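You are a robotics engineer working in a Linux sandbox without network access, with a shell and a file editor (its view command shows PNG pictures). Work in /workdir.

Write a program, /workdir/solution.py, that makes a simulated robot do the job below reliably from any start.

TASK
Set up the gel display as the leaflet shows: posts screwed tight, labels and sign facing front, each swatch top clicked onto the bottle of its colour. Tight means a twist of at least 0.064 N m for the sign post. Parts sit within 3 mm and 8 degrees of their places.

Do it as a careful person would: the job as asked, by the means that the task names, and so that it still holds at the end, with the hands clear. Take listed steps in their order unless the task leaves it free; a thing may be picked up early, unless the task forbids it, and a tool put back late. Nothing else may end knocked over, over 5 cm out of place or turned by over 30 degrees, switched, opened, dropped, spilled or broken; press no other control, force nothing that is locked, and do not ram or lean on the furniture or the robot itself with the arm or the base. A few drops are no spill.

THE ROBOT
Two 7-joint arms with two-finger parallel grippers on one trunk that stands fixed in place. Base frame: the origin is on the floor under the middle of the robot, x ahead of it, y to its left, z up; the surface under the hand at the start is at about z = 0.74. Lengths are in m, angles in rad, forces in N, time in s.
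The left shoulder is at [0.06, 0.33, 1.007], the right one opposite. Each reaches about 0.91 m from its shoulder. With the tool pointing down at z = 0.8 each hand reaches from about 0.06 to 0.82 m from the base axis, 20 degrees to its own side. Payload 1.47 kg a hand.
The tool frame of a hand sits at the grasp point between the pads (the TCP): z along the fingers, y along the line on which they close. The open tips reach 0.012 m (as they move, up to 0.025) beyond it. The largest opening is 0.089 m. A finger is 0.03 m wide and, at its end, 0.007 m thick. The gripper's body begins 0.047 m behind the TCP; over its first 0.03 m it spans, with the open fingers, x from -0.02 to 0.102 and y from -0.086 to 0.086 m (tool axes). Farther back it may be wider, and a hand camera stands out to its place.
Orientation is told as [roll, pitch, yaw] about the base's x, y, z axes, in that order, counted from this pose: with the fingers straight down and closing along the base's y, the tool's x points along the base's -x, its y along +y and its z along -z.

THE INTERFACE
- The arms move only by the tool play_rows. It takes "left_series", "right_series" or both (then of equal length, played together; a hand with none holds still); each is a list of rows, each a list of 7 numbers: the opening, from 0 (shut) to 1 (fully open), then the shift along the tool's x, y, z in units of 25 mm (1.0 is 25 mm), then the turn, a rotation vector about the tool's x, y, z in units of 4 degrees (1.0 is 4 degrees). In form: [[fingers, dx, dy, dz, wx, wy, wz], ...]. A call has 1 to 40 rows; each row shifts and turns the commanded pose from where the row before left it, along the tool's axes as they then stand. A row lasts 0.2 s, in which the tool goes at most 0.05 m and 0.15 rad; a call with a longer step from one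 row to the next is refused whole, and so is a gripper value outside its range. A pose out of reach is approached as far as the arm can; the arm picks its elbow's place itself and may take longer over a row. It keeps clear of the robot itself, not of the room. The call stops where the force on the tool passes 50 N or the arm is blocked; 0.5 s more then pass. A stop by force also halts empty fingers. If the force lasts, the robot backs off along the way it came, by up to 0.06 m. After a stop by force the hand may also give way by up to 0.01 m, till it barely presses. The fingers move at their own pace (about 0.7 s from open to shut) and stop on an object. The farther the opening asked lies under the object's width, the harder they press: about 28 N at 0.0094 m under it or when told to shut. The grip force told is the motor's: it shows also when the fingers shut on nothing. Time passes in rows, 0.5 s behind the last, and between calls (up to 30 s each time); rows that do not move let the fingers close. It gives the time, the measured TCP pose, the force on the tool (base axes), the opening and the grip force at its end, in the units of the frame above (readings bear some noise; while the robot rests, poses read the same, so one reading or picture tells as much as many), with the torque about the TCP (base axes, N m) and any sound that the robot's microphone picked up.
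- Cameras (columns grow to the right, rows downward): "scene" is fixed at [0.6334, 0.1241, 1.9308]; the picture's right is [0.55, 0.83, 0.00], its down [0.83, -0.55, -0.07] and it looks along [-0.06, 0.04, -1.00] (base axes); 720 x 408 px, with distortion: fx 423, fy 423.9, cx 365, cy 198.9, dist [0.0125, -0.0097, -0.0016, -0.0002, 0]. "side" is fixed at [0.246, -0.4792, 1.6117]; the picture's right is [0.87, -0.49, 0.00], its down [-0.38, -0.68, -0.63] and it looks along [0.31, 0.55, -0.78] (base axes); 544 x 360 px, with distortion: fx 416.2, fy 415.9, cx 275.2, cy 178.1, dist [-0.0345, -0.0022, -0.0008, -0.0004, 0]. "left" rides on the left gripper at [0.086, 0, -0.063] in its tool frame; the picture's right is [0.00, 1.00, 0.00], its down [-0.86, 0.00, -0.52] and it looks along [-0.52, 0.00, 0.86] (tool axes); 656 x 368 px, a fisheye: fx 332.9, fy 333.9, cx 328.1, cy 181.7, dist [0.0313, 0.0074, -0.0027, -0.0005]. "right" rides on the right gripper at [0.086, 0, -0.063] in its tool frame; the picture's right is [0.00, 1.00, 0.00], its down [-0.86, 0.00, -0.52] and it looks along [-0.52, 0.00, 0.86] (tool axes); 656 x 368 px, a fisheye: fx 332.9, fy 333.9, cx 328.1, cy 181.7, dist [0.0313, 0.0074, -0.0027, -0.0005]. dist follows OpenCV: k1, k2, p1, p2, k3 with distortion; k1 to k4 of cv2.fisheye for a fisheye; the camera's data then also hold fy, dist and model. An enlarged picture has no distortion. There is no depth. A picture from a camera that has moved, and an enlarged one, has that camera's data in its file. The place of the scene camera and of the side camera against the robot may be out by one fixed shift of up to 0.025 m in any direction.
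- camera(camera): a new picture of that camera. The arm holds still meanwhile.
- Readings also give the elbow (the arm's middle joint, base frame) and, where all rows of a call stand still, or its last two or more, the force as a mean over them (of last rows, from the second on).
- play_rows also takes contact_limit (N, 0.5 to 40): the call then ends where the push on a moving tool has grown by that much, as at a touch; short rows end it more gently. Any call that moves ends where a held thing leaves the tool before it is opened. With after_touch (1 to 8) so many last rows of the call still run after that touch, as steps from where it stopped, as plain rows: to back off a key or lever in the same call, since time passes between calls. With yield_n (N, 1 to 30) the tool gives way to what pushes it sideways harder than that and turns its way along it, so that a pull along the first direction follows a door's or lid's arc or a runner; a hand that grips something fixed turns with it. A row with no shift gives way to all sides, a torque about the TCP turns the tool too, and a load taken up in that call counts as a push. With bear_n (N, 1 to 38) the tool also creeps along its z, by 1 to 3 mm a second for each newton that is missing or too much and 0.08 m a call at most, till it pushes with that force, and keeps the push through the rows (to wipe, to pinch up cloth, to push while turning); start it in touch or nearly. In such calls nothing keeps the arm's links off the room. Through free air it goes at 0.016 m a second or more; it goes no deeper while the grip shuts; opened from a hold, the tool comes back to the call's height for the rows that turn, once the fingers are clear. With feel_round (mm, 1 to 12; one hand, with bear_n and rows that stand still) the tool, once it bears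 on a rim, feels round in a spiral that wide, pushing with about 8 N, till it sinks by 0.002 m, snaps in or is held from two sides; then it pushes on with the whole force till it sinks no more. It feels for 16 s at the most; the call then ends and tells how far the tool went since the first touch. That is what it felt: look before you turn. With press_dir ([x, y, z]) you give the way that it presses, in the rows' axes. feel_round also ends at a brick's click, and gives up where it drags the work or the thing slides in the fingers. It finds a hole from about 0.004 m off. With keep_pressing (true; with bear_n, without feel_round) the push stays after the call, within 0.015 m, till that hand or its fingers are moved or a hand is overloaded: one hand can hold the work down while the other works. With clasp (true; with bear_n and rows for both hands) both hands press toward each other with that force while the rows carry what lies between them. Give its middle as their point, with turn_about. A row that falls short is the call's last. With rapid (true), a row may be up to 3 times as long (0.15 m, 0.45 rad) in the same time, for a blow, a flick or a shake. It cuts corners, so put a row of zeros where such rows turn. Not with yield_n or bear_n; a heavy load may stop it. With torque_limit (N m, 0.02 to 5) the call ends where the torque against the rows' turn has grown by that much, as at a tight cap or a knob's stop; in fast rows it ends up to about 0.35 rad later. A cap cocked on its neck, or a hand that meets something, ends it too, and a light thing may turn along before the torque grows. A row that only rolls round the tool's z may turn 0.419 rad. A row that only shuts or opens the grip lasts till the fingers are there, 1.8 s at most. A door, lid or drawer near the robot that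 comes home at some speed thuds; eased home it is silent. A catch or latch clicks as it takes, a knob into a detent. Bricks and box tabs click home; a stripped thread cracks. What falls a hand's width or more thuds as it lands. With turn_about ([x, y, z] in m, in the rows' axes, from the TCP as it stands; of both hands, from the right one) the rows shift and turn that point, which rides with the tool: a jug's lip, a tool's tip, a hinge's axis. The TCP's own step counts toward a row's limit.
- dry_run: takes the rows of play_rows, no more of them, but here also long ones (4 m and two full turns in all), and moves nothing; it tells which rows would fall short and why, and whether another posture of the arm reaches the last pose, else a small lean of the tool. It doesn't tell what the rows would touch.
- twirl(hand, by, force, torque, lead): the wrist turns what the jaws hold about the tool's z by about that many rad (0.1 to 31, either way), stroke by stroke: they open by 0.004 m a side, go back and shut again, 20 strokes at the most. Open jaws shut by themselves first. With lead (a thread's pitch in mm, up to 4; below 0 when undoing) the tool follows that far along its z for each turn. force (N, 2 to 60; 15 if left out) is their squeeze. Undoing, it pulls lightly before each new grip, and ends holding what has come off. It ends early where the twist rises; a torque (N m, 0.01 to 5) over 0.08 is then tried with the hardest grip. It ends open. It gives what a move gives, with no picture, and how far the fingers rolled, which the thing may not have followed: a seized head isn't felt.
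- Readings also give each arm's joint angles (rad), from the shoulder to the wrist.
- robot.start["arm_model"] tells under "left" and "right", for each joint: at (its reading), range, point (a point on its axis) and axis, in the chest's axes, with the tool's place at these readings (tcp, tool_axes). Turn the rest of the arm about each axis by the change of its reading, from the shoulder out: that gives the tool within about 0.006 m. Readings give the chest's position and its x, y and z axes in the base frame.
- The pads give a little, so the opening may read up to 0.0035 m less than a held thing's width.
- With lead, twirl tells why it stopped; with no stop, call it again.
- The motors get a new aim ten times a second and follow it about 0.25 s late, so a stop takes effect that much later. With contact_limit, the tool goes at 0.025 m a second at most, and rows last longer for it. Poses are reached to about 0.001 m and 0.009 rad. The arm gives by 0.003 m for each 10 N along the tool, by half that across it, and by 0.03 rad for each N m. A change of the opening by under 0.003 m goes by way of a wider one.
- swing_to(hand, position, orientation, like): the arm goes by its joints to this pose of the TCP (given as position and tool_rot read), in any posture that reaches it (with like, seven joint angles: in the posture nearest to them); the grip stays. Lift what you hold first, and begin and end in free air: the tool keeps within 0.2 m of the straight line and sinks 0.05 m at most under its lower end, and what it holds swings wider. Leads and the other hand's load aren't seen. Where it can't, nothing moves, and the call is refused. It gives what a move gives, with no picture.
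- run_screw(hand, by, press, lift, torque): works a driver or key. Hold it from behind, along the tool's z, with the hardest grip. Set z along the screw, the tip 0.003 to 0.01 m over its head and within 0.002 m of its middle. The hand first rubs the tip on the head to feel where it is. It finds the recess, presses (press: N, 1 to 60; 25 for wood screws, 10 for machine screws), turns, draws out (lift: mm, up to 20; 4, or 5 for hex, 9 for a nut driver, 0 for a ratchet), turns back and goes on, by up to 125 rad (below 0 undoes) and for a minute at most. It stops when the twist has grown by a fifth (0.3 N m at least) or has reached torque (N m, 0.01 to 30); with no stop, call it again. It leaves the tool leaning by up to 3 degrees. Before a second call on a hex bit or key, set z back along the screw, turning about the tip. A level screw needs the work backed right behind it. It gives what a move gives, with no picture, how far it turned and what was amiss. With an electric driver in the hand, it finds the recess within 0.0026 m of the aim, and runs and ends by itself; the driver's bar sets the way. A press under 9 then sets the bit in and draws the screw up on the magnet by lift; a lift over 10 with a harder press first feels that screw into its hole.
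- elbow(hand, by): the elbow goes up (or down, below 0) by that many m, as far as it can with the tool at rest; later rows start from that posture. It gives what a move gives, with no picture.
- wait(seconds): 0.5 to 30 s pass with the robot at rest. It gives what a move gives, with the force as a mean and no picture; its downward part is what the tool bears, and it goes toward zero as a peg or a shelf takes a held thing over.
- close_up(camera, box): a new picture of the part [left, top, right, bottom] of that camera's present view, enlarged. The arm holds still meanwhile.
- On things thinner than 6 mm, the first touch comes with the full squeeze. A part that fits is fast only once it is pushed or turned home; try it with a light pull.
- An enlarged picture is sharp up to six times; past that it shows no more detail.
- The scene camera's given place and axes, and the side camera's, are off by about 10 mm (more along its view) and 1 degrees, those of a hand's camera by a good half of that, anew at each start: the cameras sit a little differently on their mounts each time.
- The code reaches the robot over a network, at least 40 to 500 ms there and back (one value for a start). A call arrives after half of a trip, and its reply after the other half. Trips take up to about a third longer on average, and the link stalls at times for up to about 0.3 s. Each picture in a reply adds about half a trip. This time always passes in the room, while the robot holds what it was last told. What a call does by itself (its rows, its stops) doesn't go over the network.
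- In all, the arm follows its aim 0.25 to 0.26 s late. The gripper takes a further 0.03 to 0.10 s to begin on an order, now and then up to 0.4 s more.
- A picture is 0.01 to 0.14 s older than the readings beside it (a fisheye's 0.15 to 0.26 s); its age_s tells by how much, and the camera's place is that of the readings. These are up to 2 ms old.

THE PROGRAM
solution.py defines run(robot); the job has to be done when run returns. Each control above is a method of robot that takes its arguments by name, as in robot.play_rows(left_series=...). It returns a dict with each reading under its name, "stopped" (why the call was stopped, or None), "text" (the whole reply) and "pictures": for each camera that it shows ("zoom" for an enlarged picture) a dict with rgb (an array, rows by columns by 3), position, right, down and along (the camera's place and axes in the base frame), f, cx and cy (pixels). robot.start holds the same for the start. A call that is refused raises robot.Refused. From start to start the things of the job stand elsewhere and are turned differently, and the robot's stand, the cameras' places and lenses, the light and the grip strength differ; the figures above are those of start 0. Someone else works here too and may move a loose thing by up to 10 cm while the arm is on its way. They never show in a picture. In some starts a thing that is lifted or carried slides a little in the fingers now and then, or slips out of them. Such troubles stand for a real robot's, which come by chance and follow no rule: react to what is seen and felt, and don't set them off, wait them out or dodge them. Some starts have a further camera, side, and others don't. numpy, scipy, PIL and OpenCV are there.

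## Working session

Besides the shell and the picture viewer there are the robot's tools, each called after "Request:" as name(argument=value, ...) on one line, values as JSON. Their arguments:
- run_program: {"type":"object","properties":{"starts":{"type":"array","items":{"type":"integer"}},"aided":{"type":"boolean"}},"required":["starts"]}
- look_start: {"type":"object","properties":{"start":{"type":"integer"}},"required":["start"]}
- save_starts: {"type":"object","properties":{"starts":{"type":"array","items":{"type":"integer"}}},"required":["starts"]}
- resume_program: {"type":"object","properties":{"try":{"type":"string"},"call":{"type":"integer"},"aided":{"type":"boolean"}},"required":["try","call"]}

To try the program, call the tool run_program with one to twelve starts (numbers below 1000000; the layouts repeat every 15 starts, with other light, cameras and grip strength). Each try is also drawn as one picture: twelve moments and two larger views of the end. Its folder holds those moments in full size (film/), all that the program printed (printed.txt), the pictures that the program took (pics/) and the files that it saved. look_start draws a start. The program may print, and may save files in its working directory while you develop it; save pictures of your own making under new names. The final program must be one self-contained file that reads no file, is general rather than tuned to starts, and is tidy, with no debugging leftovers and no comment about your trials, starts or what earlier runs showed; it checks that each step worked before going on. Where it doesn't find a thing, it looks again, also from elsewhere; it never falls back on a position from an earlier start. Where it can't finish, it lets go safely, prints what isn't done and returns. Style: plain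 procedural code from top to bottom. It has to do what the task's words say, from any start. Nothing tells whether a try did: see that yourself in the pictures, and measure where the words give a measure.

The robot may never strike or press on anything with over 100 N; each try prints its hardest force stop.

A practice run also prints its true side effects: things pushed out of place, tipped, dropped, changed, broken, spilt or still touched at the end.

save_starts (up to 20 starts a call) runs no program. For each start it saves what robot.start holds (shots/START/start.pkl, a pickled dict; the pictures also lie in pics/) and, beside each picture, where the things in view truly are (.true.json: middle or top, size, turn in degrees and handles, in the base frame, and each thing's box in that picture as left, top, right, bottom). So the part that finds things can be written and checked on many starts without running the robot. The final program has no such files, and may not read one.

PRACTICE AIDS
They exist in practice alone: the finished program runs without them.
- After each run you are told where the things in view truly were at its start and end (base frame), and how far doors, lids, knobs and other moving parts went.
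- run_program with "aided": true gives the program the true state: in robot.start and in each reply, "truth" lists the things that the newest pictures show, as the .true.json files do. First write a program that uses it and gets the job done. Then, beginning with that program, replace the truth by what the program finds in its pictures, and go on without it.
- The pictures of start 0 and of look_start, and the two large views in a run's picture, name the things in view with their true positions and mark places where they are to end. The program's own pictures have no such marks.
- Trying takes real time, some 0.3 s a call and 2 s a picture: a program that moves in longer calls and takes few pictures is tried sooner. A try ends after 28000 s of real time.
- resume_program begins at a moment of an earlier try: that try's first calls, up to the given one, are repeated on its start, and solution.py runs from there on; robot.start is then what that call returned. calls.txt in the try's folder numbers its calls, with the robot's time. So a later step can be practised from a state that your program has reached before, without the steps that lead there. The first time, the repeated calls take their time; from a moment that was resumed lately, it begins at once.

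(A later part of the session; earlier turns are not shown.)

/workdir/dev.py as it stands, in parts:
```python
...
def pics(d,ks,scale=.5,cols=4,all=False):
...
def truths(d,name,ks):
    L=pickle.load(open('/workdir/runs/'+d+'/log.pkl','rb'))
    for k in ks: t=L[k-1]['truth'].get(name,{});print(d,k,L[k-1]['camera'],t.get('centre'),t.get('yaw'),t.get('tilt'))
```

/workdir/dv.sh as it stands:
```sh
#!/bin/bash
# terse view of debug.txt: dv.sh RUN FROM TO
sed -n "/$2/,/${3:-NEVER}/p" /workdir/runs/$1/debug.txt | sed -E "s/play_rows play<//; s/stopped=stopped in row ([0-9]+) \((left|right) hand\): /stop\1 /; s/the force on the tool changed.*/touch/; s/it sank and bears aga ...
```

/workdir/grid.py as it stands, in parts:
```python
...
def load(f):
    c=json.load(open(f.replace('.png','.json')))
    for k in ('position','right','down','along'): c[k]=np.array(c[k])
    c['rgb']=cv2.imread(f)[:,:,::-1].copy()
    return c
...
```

Request:
run_program(starts=[3,5,6,9], aided=true)

```text
start 3: the program ran to its end; ended at 1672 s after 600 calls; force stops 0; side effects: none; picture: runs/024_start3/film.png
truly, at the start (base frame, m): display plinth middle [0.598, -0.017, 0.757], turned -22.0 degrees; display sign middle [0.784, -0.295, 0.777], turned -86.0 degrees; display riser middle [0.869, 0.248, 0.761], turned 15.0 degrees; red gel bottle middle [0.671, 0.324, 0.776], turned -94.0 degrees; orange gel bottle middle [0.5, 0.239, 0.776], turned -69.0 degrees; yellow gel bottle middle [0.704, 0.162, 0.776], turned -63.0 degrees; green gel bottle middle [0.742, 0.368, 0.776], turned -112.0 degrees; teal gel bottle middle [0.646, 0.14, 0.776], turned -101.0 degrees; blue gel bottle middle [0.65, 0.246, 0.776], turned -97.0 degrees; purple gel bottle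 middle [0.576, 0.313, 0.776], turned -102.0 degrees; pink gel bottle middle [0.654, 0.406, 0.776], turned -120.0 degrees; sign post middle [0.725, -0.254, 0.829], turned -86.0 degrees; sign post middle [0.731, -0.344, 0.829], turned -86.0 degrees; red swatch top middle [0.52, -0.313, 0.758], turned -117.0 degrees; orange swatch top middle [0.551, -0.377, 0.758], turned -27.0 degrees; yellow swatch top middle [0.549, -0.185, 0.758], turned -58.0 degrees
truly, at the end (base frame, m): display plinth middle [0.496, -0.012, 0.757], turned -22.0 degrees; display sign middle [0.519, 0.045, 0.94], turned -22.0 degrees; display riser middle [0.503, 0.005, 0.783], turned -22.0 degrees; red gel bottle middle [0.417, 0.039, 0.832], turned -21.0 degrees; orange gel bottle middle [0.475, 0.016, 0.832], turned -24.0 degrees; yellow gel bottle middle [0.531, -0.007, 0.832], turned -22.0 degrees; green gel bottle middle [0.59, -0.03, 0.832], turned -21.0 degrees; teal gel bottle middle [0.392, -0.02, 0.79], turned -22.0 degrees; blue gel bottle middle [0.451, -0.043, 0.79], turned -21.0 degrees; purple gel bottle middle [0.508, -0.066, 0.79], turned -21.0 degrees; pink gel bottle middle [0.566, -0.088, 0.79], turned -19.0 degrees; sign post middle [0.621, 0.005, 0.842], turned -54.0 degrees; sign post middle [0.417, 0.086, 0.842], turned -18.0 degrees; red swatch top middle [0.417, 0.039, 0.876], turned -22.0 degrees; orange swatch top middle [0.475, 0.016, 0.876], turned -20.0 degrees; yellow swatch top middle [0.531, -0.007, 0.876], turned -22.0 degrees
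Setback: the green top has moved
The display is set up.

start 5: the program ran to its end; ended at 1879 s after 586 calls; force stops 0; side effects: none; picture: runs/024_start5/film.png
truly, at the start (base frame, m): display plinth middle [0.658, 0.062, 0.757], turned -170.0 degrees; display sign middle [0.818, -0.32, 0.777], turned -90.0 degrees; display riser middle [0.857, 0.375, 0.761], turned -84.0 degrees; red gel bottle middle [0.716, 0.377, 0.776], turned -88.0 degrees; orange gel bottle middle [0.555, 0.273, 0.776], turned -106.0 degrees; yellow gel bottle middle [0.713, 0.195, 0.776], turned -80.0 degrees; green gel bottle middle [0.55, 0.45, 0.776], turned -95.0 degrees; teal gel bottle middle [0.563, 0.219, 0.776], turned -101.0 degrees; blue gel bottle middle [0.765, 0.207, 0.776], turned -75.0 degrees; purple gel bottle middle [0.638, 0.412, 0.776], turned -38.0 degrees; pink gel bottle middle [0.773, 0.391, 0.776], turned -83.0 degrees; sign post middle [0.763, -0.274, 0.829], turned -90.0 degrees; sign post middle [0.762, -0.364, 0.829], turned -90.0 degrees; red swatch top middle [0.524, -0.162, 0.758], turned -91.0 degrees; orange swatch top middle [0.64, -0.278, 0.758], turned -129.0 degrees; yellow swatch top middle [0.716, -0.103, 0.758], turned -120.0 degrees
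truly, at the end (base frame, m): display plinth middle [0.49, 0.021, 0.757], turned -180.0 degrees; display sign middle [0.489, -0.04, 0.94], turned -180.0 degrees; display riser middle [0.49, 0.003, 0.783], turned -180.0 degrees; red gel bottle middle [0.582, 0.003, 0.832], turned 180.0 degrees; orange gel bottle middle [0.52, 0.003, 0.832], turned 180.0 degrees; yellow gel bottle middle [0.459, 0.004, 0.832], turned 180.0 degrees; green gel bottle middle [0.397, 0.002, 0.832], turned 180.0 degrees; teal gel bottle middle [0.583, 0.066, 0.79], turned 180.0 degrees; blue gel bottle middle [0.521, 0.067, 0.79], turned 180.0 degrees; purple gel bottle middle [0.458, 0.067, 0.79], turned -179.0 degrees; pink gel bottle middle [0.397, 0.066, 0.79], turned -179.0 degrees; sign post middle [0.38, -0.041, 0.842], turned -36.0 degrees; sign post middle [0.6, -0.04, 0.842], turned -42.0 degrees; red swatch top middle [0.582, 0.003, 0.876], turned 179.0 degrees; orange swatch top middle [0.52, 0.003, 0.876], turned 180.0 degrees; yellow swatch top middle [0.459, 0.004, 0.876], turned 179.0 degrees
Setback: the riser has moved
The display is set up.

start 6: the program ran to its end; ended at 1443 s after 470 calls; force stops 0; side effects: none; picture: runs/024_start6/film.png
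truly, at the start (base frame, m): display plinth middle [0.616, 0.059, 0.757], turned -3.0 degrees; display sign middle [0.827, -0.197, 0.777], turned -80.0 degrees; display riser middle [0.782, 0.348, 0.761], turned -96.0 degrees; red gel bottle middle [0.694, 0.389, 0.776], turned -64.0 degrees; orange gel bottle middle [0.591, 0.289, 0.776], turned 167.0 degrees; yellow gel bottle middle [0.681, 0.238, 0.776], turned -94.0 degrees; green gel bottle middle [0.705, 0.505, 0.776], turned 69.0 degrees; teal gel bottle middle [0.625, 0.214, 0.776], turned -72.0 degrees; blue gel bottle middle [0.702, 0.299, 0.776], turned -122.0 degrees; purple gel bottle middle [0.53, 0.341, 0.776], turned -61.0 degrees; pink gel bottle middle [0.616, 0.413, 0.776], turned 46.0 degrees; sign post middle [0.764, -0.162, 0.829], turned -80.0 degrees; sign post middle [0.779, -0.25, 0.829], turned -80.0 degrees; red swatch top middle [0.515, -0.249, 0.758], turned -85.0 degrees; orange swatch top middle [0.588, -0.38, 0.758], turned -91.0 degrees; yellow swatch top middle [0.636, -0.058, 0.758], turned -176.0 degrees
truly, at the end (base frame, m): display plinth middle [0.495, -0.019, 0.757], turned 25.0 degrees; display sign middle [0.827, -0.197, 0.777], turned -80.0 degrees; display riser middle [0.488, -0.003, 0.783], turned -155.0 degrees; red gel bottle middle [0.403, -0.042, 0.832], turned 25.0 degrees; orange gel bottle middle [0.459, -0.017, 0.832], turned 25.0 degrees; yellow gel bottle middle [0.515, 0.01, 0.832], turned 25.0 degrees; green gel bottle middle [0.572, 0.035, 0.832], turned 24.0 degrees; teal gel bottle middle [0.625, 0.214, 0.776], turned -72.0 degrees; blue gel bottle middle [0.702, 0.299, 0.776], turned -122.0 degrees; purple gel bottle middle [0.53, 0.341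, 0.776], turned -61.0 degrees; pink gel bottle middle [0.616, 0.413, 0.776], turned 46.0 degrees; sign post middle [0.37, -0.009, 0.842], turned -56.0 degrees; sign post middle [0.57, 0.082, 0.842], turned -55.0 degrees; red swatch top middle [0.403, -0.042, 0.876], turned 25.0 degrees; orange swatch top middle [0.459, -0.017, 0.876], turned 25.0 degrees; yellow swatch top middle [0.636, -0.058, 0.758], turned -176.0 degrees
Setback: the left hand was stopped: stopped in row 10 (left hand): the held thing left the tool; th
Setback: no grip was found for the yellow top
Setback: no grip was found for the yellow top
Setback: no grip was found for the yellow top
Setback: no grip was found for the yellow top
Setback: no grip was found for the yellow top
Not done: yellow top, green top, teal bottle, blue bottle, purple bottle, pink bottle, teal top, blue top, purple top, pink top, sign

start 9: the program ran to its end; ended at 1970 s after 688 calls; force stops 0; side effects: none; picture: runs/024_start9/film.png
truly, at the start (base frame, m): display plinth middle [0.556, 0.031, 0.757], turned -5.0 degrees; display sign middle [0.801, -0.329, 0.777], turned -102.0 degrees; display riser middle [0.859, 0.427, 0.761], turned -81.0 degrees; red gel bottle middle [0.712, 0.351, 0.776], turned -77.0 degrees; orange gel bottle middle [0.528, 0.292, 0.776], turned -142.0 degrees; yellow gel bottle middle [0.759, 0.132, 0.776], turned -116.0 degrees; green gel bottle middle [0.512, 0.421, 0.776], turned -122.0 degrees; teal gel bottle middle [0.612, 0.26, 0.776], turned -47.0 degrees; blue gel bottle middle [0.734, 0.294, 0.776], turned -109.0 degrees; purple gel bottle middle [0.586, 0.358, 0.776], turned -125.0 degrees; pink gel bottle middle [0.585, 0.42, 0.776],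 turned -72.0 degrees; sign post middle [0.756, -0.273, 0.829], turned -102.0 degrees; sign post middle [0.737, -0.361, 0.829], turned -102.0 degrees; red swatch top middle [0.571, -0.277, 0.758], turned -66.0 degrees; orange swatch top middle [0.647, -0.368, 0.758], turned 22.0 degrees; yellow swatch top middle [0.723, -0.129, 0.758], turned -102.0 degrees
truly, at the end (base frame, m): display plinth middle [0.468, 0.01, 0.757], turned -6.0 degrees; display sign middle [0.801, -0.329, 0.777], turned -102.0 degrees; display riser middle [0.47, 0.028, 0.783], turned -6.0 degrees; red gel bottle middle [0.378, 0.038, 0.832], turned -13.0 degrees; orange gel bottle middle [0.439, 0.031, 0.832], turned -6.0 degrees; yellow gel bottle middle [0.5, 0.024, 0.832], turned -5.0 degrees; green gel bottle middle [0.562, 0.017, 0.832], turned -6.0 degrees; teal gel bottle middle [0.37, -0.026, 0.79], turned -6.0 degrees; blue gel bottle middle [0.433, -0.032, 0.79], turned -6.0 degrees; purple gel bottle middle [0.493, -0.039, 0.79], turned -6.0 degrees; pink gel bottle middle [0.556, -0.046, 0.79], turned -4.0 degrees; sign post middle [0.584, 0.059, 0.842], turned -61.0 degrees; sign post middle [0.365, 0.082, 0.842], turned -63.0 degrees; red swatch top middle [0.378, 0.038, 0.876], turned -8.0 degrees; orange swatch top middle [0.439, 0.031, 0.876], turned -8.0 degrees; yellow swatch top middle [0.5, 0.024, 0.876], turned -4.0 degrees
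Setback: the pink bottle is not rightly in the left hand
Setback: the left hand was stopped: stopped in row 3 (left hand): the held thing left the tool; the
Setback: the right hand was stopped: stopped in row 22 (right hand): the held thing left the tool; 
Setback: the pink top is not where it was seen
Setback: the pink top is not where it was seen
Setback: the pink top is not where it was seen
Setback: the pink top is not where it was seen
Not done: pink top, sign
```

```bash
cd /workdir
./dv.sh 024_start6 'INSTALL yellow top' | head -70
```

```text
 352 1080.2 INSTALL yellow top
 354 1088.5 refine inspect top pic98 share 0.77 d [ 0.4 -0.5 0. ] 0.0
 356 1096.9 refine inspect top pic99 share 0.72 d [-0.4 -0.1 0. ] 0.0
 356 1096.9 refine inspect top pic99 share 0.87 d [ 0. -0. 0.] 0.0
 356 1096.9 inspected yellow top (635.0 -58.5 740.0 y-173.6 l0.0) true (636 -58 740 y-176 l0)
 358 1107.8 ROOM yellow top
 358 1107.8 ASIDE blue top
 359 1109.9 elbow travel<look_at<inspect {'by': 0.3} z 1.019 F [0.0, -0.5, -1.0] w 0.0395 [-0.8 -0.7 -0.1 2.5 -0.1 1.3 0.1]
 362 1120.2 refine inspect top pic100 share 0.73 d [-0.8 -0.3 0. ] 0.0
 364 1126.1 refine inspect top pic101 share 0.70 d [ 0. -0.1 0. ] 0.0
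 364 1126.1 refine inspect top pic101 share 0.94 d [-0. 0. 0.] 0.0
 364 1126.1 inspected blue top (621.3 -119.3 740.0 y138.6 l0.0) 
 364 1126.1 close_on right blue top cost 0 roll 0.04
 367 1132.9 refine close_on top pic102 share 0.95 d [-0.3 -0. 0. ] 0.0
 368 1136.1 close_on<take_hold cl5 z 0.7666 F [-0.5, -0.2, 0.0] w 0.0395
 369 1137.5 width 0.024 err [0.1 0.4 0. ] lag [ 0.3 3.2 -0.5] [ 0.4 2.9 -0.4]
 371 1141.0 set_down (430.0 -290.0 740.0 y0.0 l0.0)
 374 1150.5 load pic103 share 0.84 d [-0.2 -0.1 -0. ] 0.9 
 376 1154.6 lower<set_down cl2.0 z 0.7666 F [0.2, 0.0, 0.3] w 0.024 stop10 touch
 382 1173.2 refine inspect top pic104 share 0.76 d [ 0.6 -0.2 0. ] 0.0
 384 1181.5 refine inspect top pic105 share 0.60 d [-0.7 -0.1 0. ] 0.0
 384 1181.5 refine inspect top pic105 share 0.74 d [ 0. -0. 0.] 0.0
 384 1181.5 inspected yellow top (634.9 -58.7 740.0 y-174.1 l0.0) true (636 -58 740 y-176 l0)
 386 1192.2 ROOM yellow top
 386 1192.2 SETBACK no grip was found for the yellow top make_room<fetch<work<carry_on<traced<attempt<attempt
 392 1194.8 refine survey plinth pic109 share 1.00 d [ 0.7 -0.9 0. ] 0.1
 393 1197.2 elbow travel<audit<survey {'by': 0.3} z 1.0193 F [0.2, 0.0, -0.4] w 0.0403 [-0.5 -0.7 -0.3 2.5 -0.2 1.4 0.2]
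 397 1211.1 refine audit plinth pic111 share 0.99 d [-0.6 0.6 0. ] 0.0
 397 1211.1 refine see_at_place top pic111 share 0.94 d [-0.1 -0.5 0.7] 4.5
 397 1211.1 refine see_at_place top pic111 share 0.46 d [-2.6 4.9 -6.2] 0.2
 397 1211.1 refine see_at_place top pic111 share 0.23 d [-3.9 -2.6 -5. ] 1.2
 399 1217.5 refine see_at_place top pic112 share 0.24 d [ 4.9 -2.6 0. ] 1.2
 399 1217.5 refine see_at_place top pic112 share 0.18 d [-1.5 -4.3 0. ] 2.7
 399 1217.5 AUDIT there 9 fitted 9
 399 1217.5 found missing [] (493.8 -19.8 740.0 y24.9 l0.0)
 399 1217.5 INSTALL yellow top
 402 1234.3 refine inspect top pic113 share 0.77 d [0.4 0.4 0. ] 0.0
 403 1236.5 elbow travel<look_at<inspect {'by': 0.3} z 0.8207 F [-0.6, -0.8, 0.1] w 0.0403 [ 0.1 0.5 0.4 1.9 -0.4 0.5 -2.3]
 405 1244.2 refine inspect top pic114 share 0.69 d [-0.5 -0.1 0. ] 0.0
 405 1244.2 refine inspect top pic114 share 0.84 d [ 0. -0. 0.] 0.0
 405 1244.2 inspected yellow top (634.9 -58.6 740.0 y-173.6 l0.0) true (636 -58 740 y-176 l0)
 407 1255.1 ROOM yellow top
 407 1255.1 SETBACK no grip was found for the yellow top make_room<fetch<work<carry_on<traced<attempt<attempt
 413 1257.6 refine survey plinth pic118 share 0.98 d [ 0.7 -0.6 0. ] 0.0
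 417 1272.8 refine audit plinth pic120 share 1.00 d [-0.7 0.6 0. ] 0.1
 417 1272.8 refine see_at_place top pic120 share 0.93 d [-0.1 -0.4 0.7] 4.5
 417 1272.8 refine see_at_place top pic120 share 0.44 d [-3.5 1.7 -4.4] 1.7
 417 1272.8 refine see_at_place top pic120 share 0.31 d [-4.6 -3.6 -5.4] 1.0
 419 1279.1 refine see_at_place top pic121 share 0.24 d [ 5.3 -2.5 0. ] 2.9
 419 1279.1 refine see_at_place top pic121 share 0.18 d [-1.1 -4.2 0. ] 1.5
 419 1279.1 AUDIT there 9 fitted 9
 419 1279.1 found missing [] (493.8 -19.8 740.0 y24.9 l0.0)
 419 1279.1 INSTALL yellow top
 422 1295.9 refine inspect top pic122 share 0.78 d [0.5 0.4 0. ] 0.0
 423 1297.8 elbow travel<look_at<inspect {'by': 0.3} z 0.82 F [-0.2, 0.6, -0.7] w 0.0403 [ 0.1 0.5 0.4 1.9 -0.4 0.5 -2.4]
 425 1305.4 refine inspect top pic123 share 0.67 d [-0.5 -0.2 0. ] 0.0
 425 1305.4 refine inspect top pic123 share 0.81 d [-0. -0. 0.] 0.0
 425 1305.4 inspected yellow top (634.9 -58.7 740.0 y-173.2 l0.0) true (636 -58 740 y-176 l0)
 427 1316.3 ROOM yellow top
 427 1316.3 SETBACK no grip was found for the yellow top make_room<fetch<work<carry_on<traced<attempt<attempt
 433 1318.8 refine survey plinth pic127 share 0.98 d [ 0.7 -0.6 0. ] 0.1
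 434 1321.2 elbow travel<audit<survey {'by': 0.3} z 1.0189 F [-0.3, -0.5, 0.3] w 0.0403 [-0.6 -0.7 -0.3 2.5 -0.2 1.4 0.2]
 438 1335.3 refine audit plinth pic129 share 1.00 d [-0.8 0.7 0. ] 0.1
 438 1335.3 refine see_at_place top pic129 share 0.95 d [-0.2 -0.4 0.7] 4.1
 438 1335.3 refine see_at_place top pic129 share 0.37 d [-3.1 1.1 -4.5] 0.3
 438 1335.3 refine see_at_place top pic129 share 0.34 d [-4.1 -4.1 -5.4] 1.3
 440 1341.4 refine see_at_place top pic130 share 0.24 d [ 5.2 -3.1 0. ] 4.3
 440 1341.4 refine see_at_place top pic130 share 0.18 d [-1.2 -4.6 0. ] 1.9
 440 1341.4 AUDIT there 9 fitted 9
 440 1341.4 found missing [] (493.6 -19.7 740.0 y24.9 l0.0)
```

```bash
cd /workdir && grep -nE "SETBACK|ADJUST|ROOM|ERROR|AUDIT|ASIDE|cpu" runs/024_start{3,5,9}/debug.txt | sed 's/runs.024_//; s/.debug.txt//' | cut -c1-200
```

```text
start3:27:  57  176.8 AUDIT there 0 fitted 0
start3:237: 331  991.6 SETBACK the green top has moved close_on<take_hold<pick_up<fetch<install<work<carry_on<traced<attempt
start3:245: 346 1025.8 AUDIT there 10 fitted 10
start3:296: 415 1211.7 ADJUST blue bottle
start3:321: 448 1292.7 ADJUST purple bottle
start3:434: 597 1660.6 AUDIT there 20 fitted 20
start3:435: 600 1671.9 cpu 87
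start5:27:  57  212.3 AUDIT there 0 fitted 0
start5:85: 137  592.8 SETBACK the riser has moved close_on<take_hold<pick_up<fetch<install<work<carry_on<traced<attempt
start5:93: 151  629.3 AUDIT there 2 fitted 2
start5:424: 583 1866.0 AUDIT there 20 fitted 20
start5:425: 586 1878.7 cpu 88
start9:29:  57  196.7 AUDIT there 0 fitted 0
start9:164: 234  782.0 ADJUST yellow bottle
start9:208: 293  924.2 ADJUST red top
start9:324: 441 1286.1 SETBACK the pink bottle is not rightly in the left hand check_hold<pick_up<fetch<install<work<carry_on<traced<attempt<attempt
start9:326: 444 1289.5 SETBACK the left hand was stopped: stopped in row 3 (left hand): the held thing left the tool; the commanded pose is now the measured one move<travel<rest<overview<survey<carry_
start9:336: 459 1323.9 AUDIT there 14 fitted 14
start9:417: 563 1599.6 SETBACK the right hand was stopped: stopped in row 22 (right hand): the held thing left the tool; the commanded pose is now the measured one move<travel<seat<fetch<install<work<
start9:427: 578 1634.4 AUDIT there 18 fitted 18
start9:439: 589 1674.0 SETBACK the pink top is not where it was seen inspect<fetch<install<work<carry_on<traced<attempt<attempt
start9:449: 605 1714.3 AUDIT there 18 fitted 18
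start9:456: 613 1740.8 SETBACK the pink top is not where it was seen inspect<fetch<install<work<carry_on<traced<attempt<attempt
start9:465: 628 1776.6 AUDIT there 18 fitted 18
start9:479: 642 1826.2 SETBACK the pink top is not where it was seen inspect<fetch<install<work<carry_on<traced<attempt<attempt
start9:489: 658 1866.2 AUDIT there 18 fitted 18
start9:508: 684 1953.8 SETBACK the pink top is not where it was seen inspect<fetch<install<work<carry_on<traced<attempt<attempt
start9:509: 688 1969.5 cpu 119
```

```bash
cd /workdir && ./dv.sh 024_start9 'INSTALL red top' 'INSTALL orange top'; ./dv.sh 024_start9 'INSTALL pink bottle' 'AUDIT' | head -20; ./dv.sh 024_start9 'INSTALL pink top' | head -42; grep -n "held thing left" runs/024_start6/debug.txt | cut -c1-250
```

```text
 268 855.5 INSTALL red top
 269 857.0 elbow travel<rest<nearer_hand {'by': 0.3} z 0.9011 F [-0.7, -1.2, 1.0] w 0.0337 [ 3. -0.7 -2.2 1.6 -0.5 1.2 -1.3]
 272 871.1 swing_to swing<rest<nearer_hand {} z 1.0196 F [0.1, 0.0, -0.7] w 0.0337 [-0.6 -0.7 -0.2 2.5 -0.2 1.4 0.2]
 275 882.5 refine inspect top pic72 share 0.75 d [-0.1 0.1 0. ] 0.0
 277 889.8 refine inspect top pic73 share 0.67 d [ 0.4 -0.6 0. ] 0.0
 277 889.8 refine inspect top pic73 share 0.88 d [0. 0. 0.] 0.0
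 277 889.8 inspected red top (572.3 -277.4 740.0 y-71.5 l0.0) true (571 -277 740 y-66 l0)
 277 889.8 close_on right red top cost 0 roll -0.22
 280 896.8 refine close_on top pic74 share 0.87 d [ 0.2 -0.4 0. ] 0.0
 281 900.1 close_on<take_hold cl5 z 0.7667 F [-1.1, -0.2, 0.4] w 0.0396
 282 901.8 width 0.0239 err [0.4 0.1 0.1] lag [-2.6 -0.2 2.5] [-2.2 -0.1 2.4]
 286 912.0 load pic75 share 0.89 d [-0.1 0.3 -0. ] 0.5 off 0.6 20.9 0.8 true-fit [-0.1 -1.3 0.2]
 286 912.0 refine seat bottle pic75 share 1.00 d [ 0. -0.5 0. ] 0.0
 288 916.8 lower<seat cl3.0 z 0.8847 F [-0.7, 0.3, -0.2] w 0.0239 stop13 touch
 289 918.6 press<seat {'bear_n': 10} z 0.8846 F [-1.7, -2.7, 10.5] w 0.0239
 290 920.5 press<seat {'bear_n': 1} z 0.8848 F [-1.2, -0.3, 2.4] w 0.0239
 293 924.2 refine see_at_place top pic76 share 0.82 d [ 0.1 -1.3 0. ] 7.8
 293 924.2 ADJUST red top
 293 924.2 close_on right red top cost 0 roll -0.74
 296 928.0 refine close_on top pic77 share 0.80 d [-0.2 -0.1 0. ] 0.0
 297 931.4 close_on<take_hold cl5 z 0.8841 F [-0.5, -0.2, 0.9] w 0.04
 298 933.0 width 0.0239 err [ 0.1 -0.2 -0.5] lag [ 0.1 -0. 0.7] [-0.1 0. 1.3]
 300 936.4 press<adjust {'bear_n': 12} z 0.8843 F [-3.6, -2.0, 11.4] w 0.0239
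 301 938.2 press<adjust {'bear_n': 1} z 0.8842 F [-0.1, -0.1, 2.3] w 0.0239
 304 941.9 refine see_at_place top pic78 share 0.80 d [-0.1 -0.9 0. ] 1.0
 304 941.9 done red top (378.8 37.9 858.0 y-7.6 l0.0) true (378 38 858 y-8 l0)
 304 941.9 INSTALL orange top
 432 1260.7 INSTALL pink bottle
 434 1269.5 refine inspect bottle pic109 share 1.00 d [-0.2 -0.3 0. ] 2.8
 434 1269.5 refine inspect bottle pic109 share 1.00 d [-0. 0. 0.] 0.0
 434 1269.5 inspected pink bottle (584.8 419.7 740.0 y-72.2 l0.0) true (585 420 740 y-72 l0)
 434 1269.5 close_on left pink bottle cost 0 roll 0.38
 437 1278.2 refine close_on bottle pic110 share 0.99 d [ 0.9 -0.5 0. ] 0.0
 438 1281.1 close_on<take_hold cl5 z 0.8099 F [0.5, -0.9, -0.1] w 0.0337
 439 1282.6 width 0.0176 err [ 0.2 -0. -0.2] lag [ 1.3 0.4 -1. ] [ 1.5 0.2 -1. ]
 441 1286.1 SETBACK the pink bottle is not rightly in the left hand check_hold<pick_up<fetch<work<carry_on<traced<attempt<attempt
 444 1289.5 move<travel {} z 0.8452 F [-0.1, 1.1, 0.8] w 0.0002 stop3 the held thing left the tool; the commanded pose is now the 
 444 1289.5 SETBACK the left hand was stopped: stopped in row 3 (left hand): the held thing left the tool; the commanded pose is now the measured one move<travel<rest<ove
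 451 1298.9 refine survey plinth pic114 share 0.89 d [ 0.1 -0.6 0. ] 0.3
 452 1301.6 elbow travel<audit<survey {'by': 0.3} z 1.0184 F [0.7, -0.7, 0.1] w 0.0402 [-0.5 -0.7 -0.4 2.5 -0.2 1.4 0.2]
 455 1312.1 elbow travel<audit<survey {'by': 0.3} z 1.0248 F [0.5, 0.0, 0.6] w 0.0402 [ 0.2 -0.6 0.3 2.5 0.3 1. 2.3]
 457 1316.5 refine audit plinth pic116 share 0.98 d [0.5 0.3 0. ] 0.0
 457 1316.5 refine see_at_place bottle pic116 share 0.94 d [-0. 0.2 -0. ] 6.2
 457 1316.5 refine see_at_place bottle pic116 share 0.35 d [ 2.4 -0.2 4.6] 2.6
 457 1316.5 refine see_at_place bottle pic116 share 0.39 d [ 0.8 -1.2 1.4] 4.4
 459 1323.9 refine see_at_place bottle pic117 share 0.24 d [0.3 4.3 0. ] 1.7
 459 1323.9 refine see_at_place bottle pic117 share 0.23 d [0.1 0.5 0. ] 1.6
 548 1555.3 INSTALL pink top
 551 1567.6 refine inspect top pic138 share 0.75 d [ 0.4 -0.5 0. ] 0.0
 552 1569.9 elbow travel<look_at<inspect {'by': 0.3} z 0.8197 F [0.6, -0.5, -0.3] w 0.04 [ 1.1 -0.1 -1.4 2.7 -1.8 -0. -0.2]
 554 1575.8 refine inspect top pic139 share 0.73 d [ 0. -0.1 0. ] 0.0
 554 1575.8 refine inspect top pic139 share 0.88 d [-0. 0. 0.] 0.0
 554 1575.8 inspected pink top (479.5 -361.7 740.0 y-108.6 l0.0) 
 554 1575.8 close_on right pink top cost 0 roll 1.03
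 557 1584.8 refine close_on top pic140 share 0.89 d [-0.5 -0.5 0. ] 0.0
 558 1588.1 close_on<take_hold cl5 z 0.7667 F [-0.2, -0.7, 0.6] w 0.04
 559 1589.7 width 0.0237 err [ 0.3 -0.1 0.4] lag [0.3 0.6 1.3] [0.4 0.2 0.9]
 562 1594.7 elbow travel<seat<fetch {'by': 0.3} z 0.7925 F [-0.6, -0.6, -0.4] w 0.0237 [ 0.8 0.2 -0.8 2.4 0.3 0.6 0.8]
 563 1599.6 move<travel {} z 0.8831 F [-0.3, 0.5, -0.2] w 0.0 stop22 the held thing left the tool; the commanded pose is now th heard=thud
 563 1599.6 SETBACK the right hand was stopped: stopped in row 22 (right hand): the held thing left the tool; the commanded pose is now the measured one move<travel<seat<
 570 1609.4 refine survey plinth pic144 share 0.87 d [-1. -0.4 0. ] 0.3
 571 1612.4 elbow travel<audit<survey {'by': 0.3} z 1.0187 F [0.1, 0.4, -0.6] w 0.0 [-0.6 -0.7 -0.3 2.5 -0.2 1.4 0.2]
 574 1622.9 elbow travel<audit<survey {'by': 0.3} z 1.0232 F [0.8, 0.3, 0.2] w 0.0 [ 0.2 -0.7 0.3 2.5 0.3 1. 2.3]
 576 1628.6 refine audit plinth pic146 share 0.98 d [0.3 0.3 0. ] 0.1
 576 1628.6 refine see_at_place bottle pic146 share 0.94 d [-0. 0.6 -0.6] 6.3
 576 1628.6 refine see_at_place top pic146 share 0.43 d [-4. 1. -2.8] 2.7
 576 1628.6 refine see_at_place top pic146 share 0.25 d [ 4.4 -0.7 3. ] 0.6
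 578 1634.4 refine see_at_place top pic147 share 0.19 d [-3. 1.8 0. ] 0.0
 578 1634.4 refine see_at_place top pic147 share 0.16 d [3.2 1.1 0. ] 0.3
 578 1634.4 AUDIT there 18 fitted 18
 578 1634.4 found missing [] (468.3 10.3 740.0 y-6.2 l0.0)
 578 1634.4 INSTALL pink top
 580 1647.2 elbow travel<look_at<inspect {'by': 0.3} z 1.0207 F [-0.3, -0.2, -0.4] w 0.0336 [-0.8 -0.7 -0.1 2.5 -0.1 1.4 0.1]
 583 1658.3 refine inspect top pic148 share 0.40 d [ 4.7 -0.7 0. ] 1.4
 585 1664.0 refine inspect top pic149 share 0.67 d [-1.1 -2.4 0. ] 6.4
 585 1664.0 refine lying_side top pic149 share 0.69 d [-0. -0. 0.] 0.0
 585 1664.0 refine lying_side top pic149 share 0.46 d [0.2 1.6 0. ] 13.0
 585 1664.0 refine lying_side top pic149 share 0.66 d [0. 0. 0.] 0.2
 585 1664.0 refine lying_side top pic149 share 0.43 d [0. 1.7 0. ] 14.8
 587 1670.2 refine inspect top pic150 share 0.40 d [ 4.3 -1.7 0. ] 1.5
 589 1674.0 refine inspect top pic151 share 0.36 d [5. 0. 0.] 4.3
 589 1674.0 SETBACK the pink top is not where it was seen inspect<fetch<work<carry_on<traced<attempt<attempt
 597 1689.6 refine survey plinth pic155 share 0.88 d [-0.3 -0.3 0. ] 0.0
 598 1692.5 elbow travel<audit<survey {'by': 0.3} z 1.0185 F [0.3, 0.3, -0.6] w 0.0 [-0.8 -0.7 -0.1 2.5 -0.1 1.3 0.1]
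 601 1703.1 elbow travel<audit<survey {'by': 0.3} z 1.0238 F [0.3, 0.6, 0.6] w 0.0 [ 0.1 -0.7 0.4 2.5 0.3 1.1 2.2]
 603 1708.6 refine audit plinth pic157 share 0.97 d [0.5 0.2 0. ] 0.0
 603 1708.6 refine see_at_place bottle pic157 share 0.95 d [-0. 0.5 -0.4] 6.1
 603 1708.6 refine see_at_place top pic157 share 0.41 d [-3.9 1. -2.9] 2.8
 603 1708.6 refine see_at_place top pic157 share 0.27 d [ 4. -1.3 3.5] 0.4
127: 190  666.7   play_rows play<move<travel {} z 0.9072 F [-0.8, -0.6, 0.4] w 0.0 stopped=stopped in row 10 (left hand): the held thing left the tool; the commanded pose is now the
128: 190  666.7 SETBACK the left hand was stopped: stopped in row 10 (left hand): the held thing left the tool; the commanded pose is now the measured one move<travel<seat<fetch<install<work<carry_on<traced<attempt
```

```bash
cd /workdir && ./dv.sh 024_start6 'INSTALL red bottle' 'INSTALL orange bottle' | head -40 | grep -vE "see_at_place"; python3 - <<'E'
from dev import *
d='runs/024_start9'
pics(d,[72,73,74,75,76,78,145,146,148,149,150,151],scale=.5,cols=4)
truths('024_start9','red swatch top',[72,74,75,76,77,78]); truths('024_start9','red gel bottle',[75,76,77,78,79,80,81,82])
E
```

```text
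 153 575.0 INSTALL red bottle
 156 587.4 refine inspect bottle pic46 share 0.99 d [ 0.3 -0.8 0. ] 3.7
 156 587.4 refine inspect bottle pic46 share 0.99 d [ 0. -0. 0.] 0.0
 156 587.4 inspected red bottle (694.3 388.2 740.0 y-63.7 l0.0) true (694 389 740 y-64 l0)
 156 587.4 close_on left red bottle cost 0 roll 2.25
 159 593.4 refine close_on bottle pic47 share 0.98 d [0. 0.1 0. ] 0.0
 160 596.2 close_on<take_hold cl5 z 0.81 F [-0.8, -0.5, 0.6] w 0.0337
 161 597.8 width 0.0178 err [ 0.2 -0.6 -0.1] lag [-0.7 0.6 0.1] [-0.3 0. 0.2]
 166 611.3 load pic48 share 0.99 d [ 0.5 -0.2 -0.5] 0.6 off 1.4 21.7 0.6 true-fit [-0.7 -0.4 -0.3]
 166 611.3 refine seat riser pic48 share 0.88 d [0.4 0.1 0. ] 0.0
 168 616.0 lower<seat cl3.0 z 0.8658 F [-1.4, 0.0, 0.0] w 0.0178 stop13 touch
 169 617.9 press<seat {'bear_n': 10} z 0.8657 F [-0.6, 2.3, 8.2] w 0.0178
 170 619.7 press<seat {'bear_n': 1} z 0.8659 F [-0.2, 0.1, 0.3] w 0.0178
 171 619.7 load pic49 share 0.99 d [-0. -0.1 -0.6] 0.3 off 1.0 0.4 0.4 true-fit [-0.6 -0.5 0.4]
 174 623.3 done red bottle (404.0 -41.5 796.0 y24.0 l0.0) true (404 -41 796 y24 l0)
 174 623.3 INSTALL orange bottle
024_start9 72 right [0.571, -0.277, 0.758] -66.0 0
024_start9 74 right [0.571, -0.277, 0.758] -66.0 0
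024_start9 75 right [0.378, 0.04, 0.897] 0.0 0
024_start9 76 right [0.378, 0.038, 0.876] 0.0 0
024_start9 77 right [0.378, 0.038, 0.876] 0.0 0
024_start9 78 right [0.378, 0.038, 0.876] -8.0 0
024_start9 75 right [0.378, 0.039, 0.832] -5.0 0
024_start9 76 right [0.378, 0.038, 0.832] -6.0 0
024_start9 77 right [0.378, 0.038, 0.832] -6.0 0
024_start9 78 right [0.378, 0.038, 0.832] -13.0 0
024_start9 79 right [0.378, 0.038, 0.832] -13.0 0
024_start9 80 right [0.378, 0.038, 0.832] -13.0 0
024_start9 81 right [0.378, 0.038, 0.832] -13.0 0
024_start9 82 right [0.378, 0.038, 0.832] -13.0 0
```

View /workdir/pics/m.png

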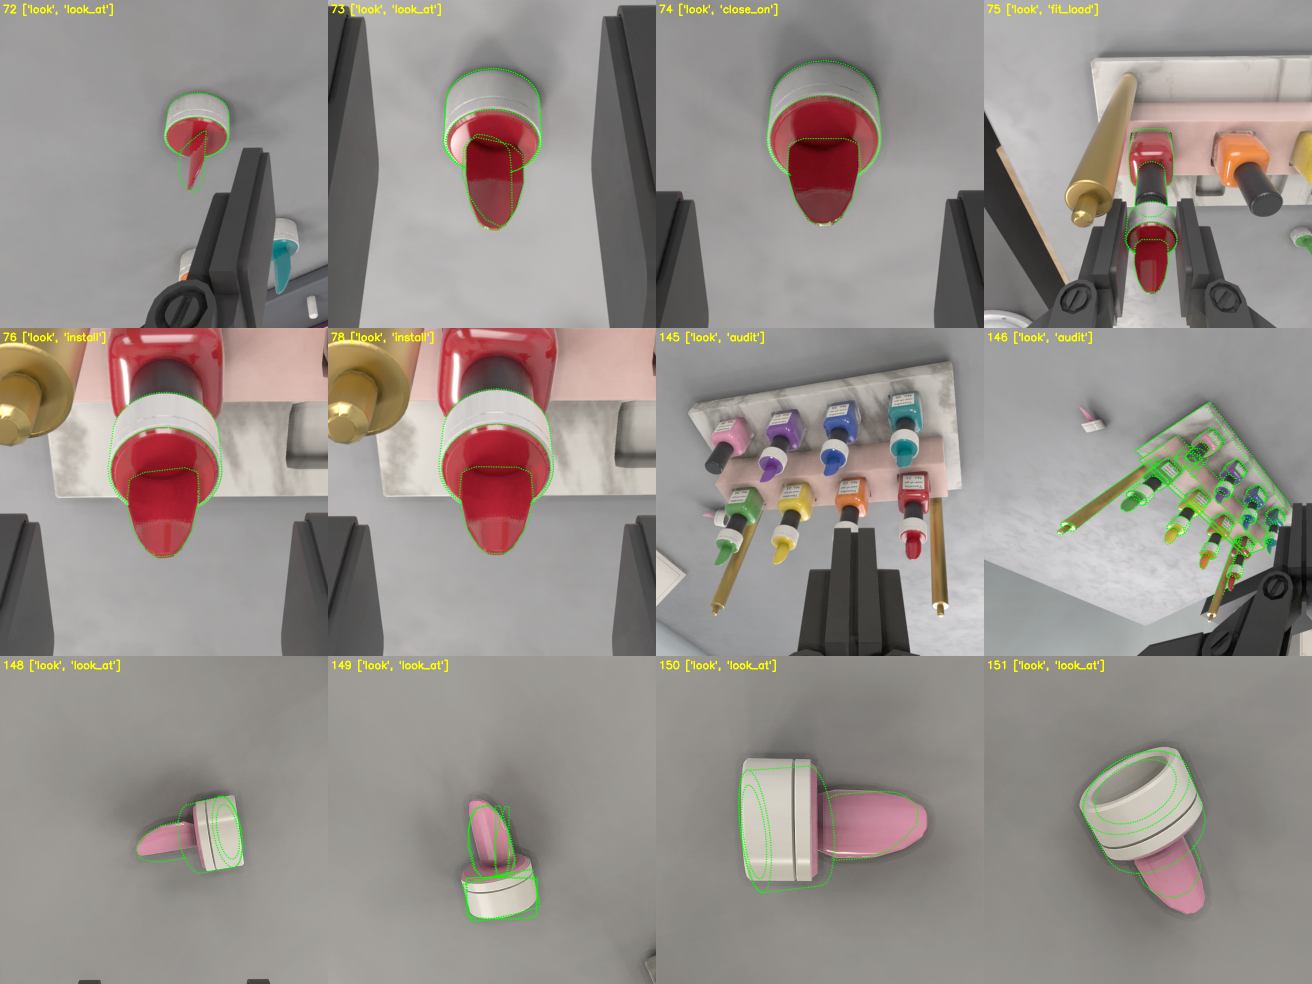

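```bash
cd /workdir && for d in runs/02[124]_start*; do awk -v d=${d#runs/} '/INSTALL|ASIDE|PULL/{cur=$3" "$4" "$5} /SETBACK/{ if ($0 ~ /left the tool|not rightly|has slid/) print d, $1, cur, "|", substr($0,21,60), $NF } /  load pic/{ match($0,/d \[[^]]*\]/); s=substr($0,RSTART+3,RLENGTH-4); n=split(s,a," "); if (a[3]>2.5||a[3]<-2.5||a[1]>2.5||a[1]<-2.5) sl=sl" "cur":"a[3] } END{print "   ",d,"slides",sl}' $d/debug.txt; done | sed 's/INSTALL //g; s/<fetch.*//' | cut -c1-190; ./dv.sh 024_start6 'INSTALL orange bottle' 'INSTALL yellow' | grep -vE "see_at_place" | head -22
```

```text
021_start1 495 blue top | the blue top has slid in the right hand measure_load<seat<in measure_load<seat<install<work
    021_start1 slides  blue top:7.8
    021_start11 slides  second post:1.8
    021_start2 slides  first post:-0.2
    021_start4 slides  riser :4.7 red bottle:-0.6 red bottle:-1.1 red bottle:0. teal bottle:3.1 pink bottle:3.9 pink top:-2.8
    021_start7 slides 
    021_start8 slides 
022_start10 48 ASIDE blue top | the blue top has slid in the right hand measure_load<set_dow measure_load<set_down<move_aside<bring_plinth<work
022_start10 352 yellow top | the right hand was stopped: stopped in row 12 (right hand):  move<travel<seat<install<work
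    022_start10 slides  ASIDE blue top:7.5 riser :4.7 orange top:2.7 teal bottle:3.2 sign :-2.9
    022_start12 slides  riser :2.7 blue bottle:10.8 pink bottle:9.9 sign :0.5
    022_start13 slides  green bottle:4.3
    022_start14 slides  first post:14.
    022_start3 slides 
    022_start5 slides  first post:3.8
022_start6 321 yellow top | the right hand was stopped: stopped in row 7 (right hand): t move<travel<seat<install<work
    022_start6 slides  riser :2.6 yellow top:2.6
    022_start9 slides 
    024_start3 slides  green bottle:6.6 blue bottle:4.4 pink bottle:3.3
    024_start5 slides 
024_start6 190 orange bottle | the left hand was stopped: stopped in row 10 (left hand): th move<travel<seat
    024_start6 slides  riser :-2.6
024_start9 441 pink bottle | the pink bottle is not rightly in the left hand check_hold<p check_hold<pick_up
024_start9 444 pink bottle | the left hand was stopped: stopped in row 3 (left hand): the move<travel<rest<overview<survey<carry_on<traced<attempt<attempt
024_start9 563 pink top | the right hand was stopped: stopped in row 22 (right hand):  move<travel<seat
    024_start9 slides  riser :11.3
 174 623.3 INSTALL orange bottle
 176 632.0 refine inspect bottle pic51 share 0.63 d [-2.3 0.5 0. ] 19.2
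 178 640.1 refine inspect bottle pic52 share 0.84 d [ 0.7 -0.2 0. ] 28.2
 180 643.8 refine inspect bottle pic53 share 0.89 d [-0.1 -0.3 0. ] 0.5
 182 650.0 refine inspect bottle pic54 share 0.91 d [-0.2 0.1 0. ] 0.7
 182 650.0 refine inspect bottle pic54 share 0.98 d [0. 0. 0.] 0.1
 182 650.0 inspected orange bottle (591.0 288.1 740.0 y167.8 l0.0) true (591 289 740 y167 l0)
 182 650.0 close_on left orange bottle cost 0 roll -0.13
 185 656.5 refine close_on bottle pic55 share 0.99 d [0.1 0.2 0. ] 0.0
 186 659.4 close_on<take_hold cl5 z 0.8112 F [0.5, -0.1, 0.6] w 0.0337
 187 660.8 width 0.0181 err [1.1 0.2 0.9] lag [ 0.4 -0.7 -0. ] [ 1.6 -0.9 -1. ]
 190 666.7 move<travel {} z 0.9072 F [-0.8, -0.6, 0.4] w 0.0 stop10 the held thing left the tool; the commanded pose is now the
 190 666.7 SETBACK the left hand was stopped: stopped in row 10 (left hand): the held thing left the tool; the commanded pose is now the measured one move<travel<seat<fet
 197 675.8 refine survey plinth pic59 share 0.97 d [-1. -1.4 0. ] 0.2
 201 687.7 refine audit plinth pic61 share 1.00 d [-0.7 0.9 0. ] 0.1
 203 694.5 AUDIT there 4 fitted 4
 203 694.5 found missing [] (493.8 -19.5 740.0 y24.9 l0.0)
 203 694.5 INSTALL orange bottle
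 205 710.4 elbow travel<look_at<inspect {'by': 0.3} z 1.0188 F [0.4, -0.6, -0.1] w 0.0 [-0.8 -0.7 -0.1 2.5 -0. 1.3 0.1]
 208 721.0 refine inspect bottle pic63 share 1.00 d [-3.6 -0. 0. ] 8.3
 208 721.0 refine lying_side bottle pic63 share 1.00 d [-0. 0. 0.] 0.0
 208 721.0 refine lying_side bottle pic63 share 0.86 d [ 0.2 -0. 0. ] 0.1
```

```bash
cd /workdir && ./dv.sh 024_start6 ' 208  721' 'INSTALL yellow' | grep -vE "see_at_place|lying_side" | head -32; python3 - <<'E'
import pickle,glob,numpy as np
for d in sorted(glob.glob('/workdir/runs/02[124]_start*')):
    L=pickle.load(open(d+'/log.pkl','rb'))
print(L[-1].keys())
E
```

```text
 208 721.0 refine inspect bottle pic63 share 1.00 d [-3.6 -0. 0. ] 8.3
 211 732.0 refine inspect bottle pic64 share 0.99 d [ 0.6 -0.3 0. ] 0.1
 211 732.0 refine inspect bottle pic64 share 0.96 d [-0. -0. 0.] 0.0
 211 732.0 inspected orange bottle (592.0 311.3 755.0 y171.9 l90.0) true (597 348 740 y172 l90)
 211 732.0 close_on left orange bottle cost 0 roll 1.79
 213 735.8 elbow travel<close_on<take_hold {'by': 0.3} z 0.8521 F [-0.1, -0.7, -0.7] w 0.0339 [-0.3 0.4 0.3 1.9 -0.2 0.9 -2. ]
 215 738.9 refine close_on bottle pic65 share 0.94 d [0.4 0.1 0. ] 0.0
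 216 741.9 close_on<take_hold cl5 z 0.7668 F [0.3, 0.4, -0.7] w 0.0339
 217 743.3 width 0.0176 err [ 0.8 -0.2 -0.4] lag [-0.5 0.9 -1.3] [-0.4 0.1 -0.8]
 219 746.8 set_down (437.2 261.9 755.0 y-158.1 l90.0)
 221 753.2 load pic66 share 0.86 d [-0. -0.6 -0.5] 0.3 true-fit [-0.4 0.2 -0.3]
 223 757.8 lower<set_down cl2.0 z 0.767 F [-0.2, 0.9, 0.1] w 0.0176 stop10 touch
 228 770.5 refine inspect bottle pic67 share 0.99 d [2.7 1.2 0. ] 6.9
 231 781.7 refine inspect bottle pic68 share 0.93 d [ 0.5 -0. 0. ] 0.1
 231 781.7 refine inspect bottle pic68 share 0.93 d [-0. 0. 0.] 0.0
 231 781.7 inspected orange bottle (438.6 261.5 755.0 y-158.0 l90.0) true (425 296 740 y-158 l90)
 231 781.7 close_on left orange bottle cost 0 roll 1.79
 234 790.3 refine close_on bottle pic69 share 0.99 d [0.6 0.4 0. ] 0.0
 235 793.1 close_on<take_hold cl5 z 0.7722 F [0.1, -0.1, 0.2] w 0.0344
 236 794.8 width 0.0177 err [ 0.1 -0.2 1.2] lag [-0.9 1.4 1.3] [-0. 1.3 0.6]
 238 798.2 set_down (430.0 280.0 740.0 y-158.0 l0.0)
 239 799.1 elbow travel<set_down<fetch {'by': 0.3} z 0.7973 F [0.1, -0.4, 0.3] w 0.0177 [-0.2 0.1 -0.2 2.6 1.2 0.9 -2.6]
 241 807.2 load pic70 share 0.91 d [0. 0.1 0.4] 0.6 true-fit [-0.7 0.2 0.2]
 243 811.5 lower<set_down cl2.0 z 0.8116 F [-0.4, 0.3, 0.4] w 0.0177 stop10 touch
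 247 817.2 elbow travel<look_at<inspect {'by': 0.3} z 0.8337 F [0.6, 0.2, -0.3] w 0.0336 [ 0.1 0.5 0.5 2. -0.6 1.5 -0.3]
 249 825.9 refine inspect bottle pic71 share 1.00 d [-0.4 1.5 0. ] 23.4
 249 825.9 refine inspect bottle pic71 share 1.00 d [-0. -0. 0.] 0.0
 249 825.9 inspected orange bottle (429.4 281.3 740.0 y-158.4 l0.0) true (429 281 740 y-158 l0)
 249 825.9 close_on left orange bottle cost 0 roll -0.51
 252 833.2 refine close_on bottle pic72 share 0.99 d [-0.1 0.1 0. ] 0.0
 253 836.0 close_on<take_hold cl5 z 0.8098 F [0.3, -0.5, 0.6] w 0.0336
 254 837.6 width 0.0179 err [ 0.7 0.8 -0.4] lag [-0.8 -0.7 -1.2] [-0.2 -1.2 -0.8]
dict_keys(['n', 'camera', 'chain', 'truth', 'fits', 'fitted', 'arms', 'parts', 'scene'])
```

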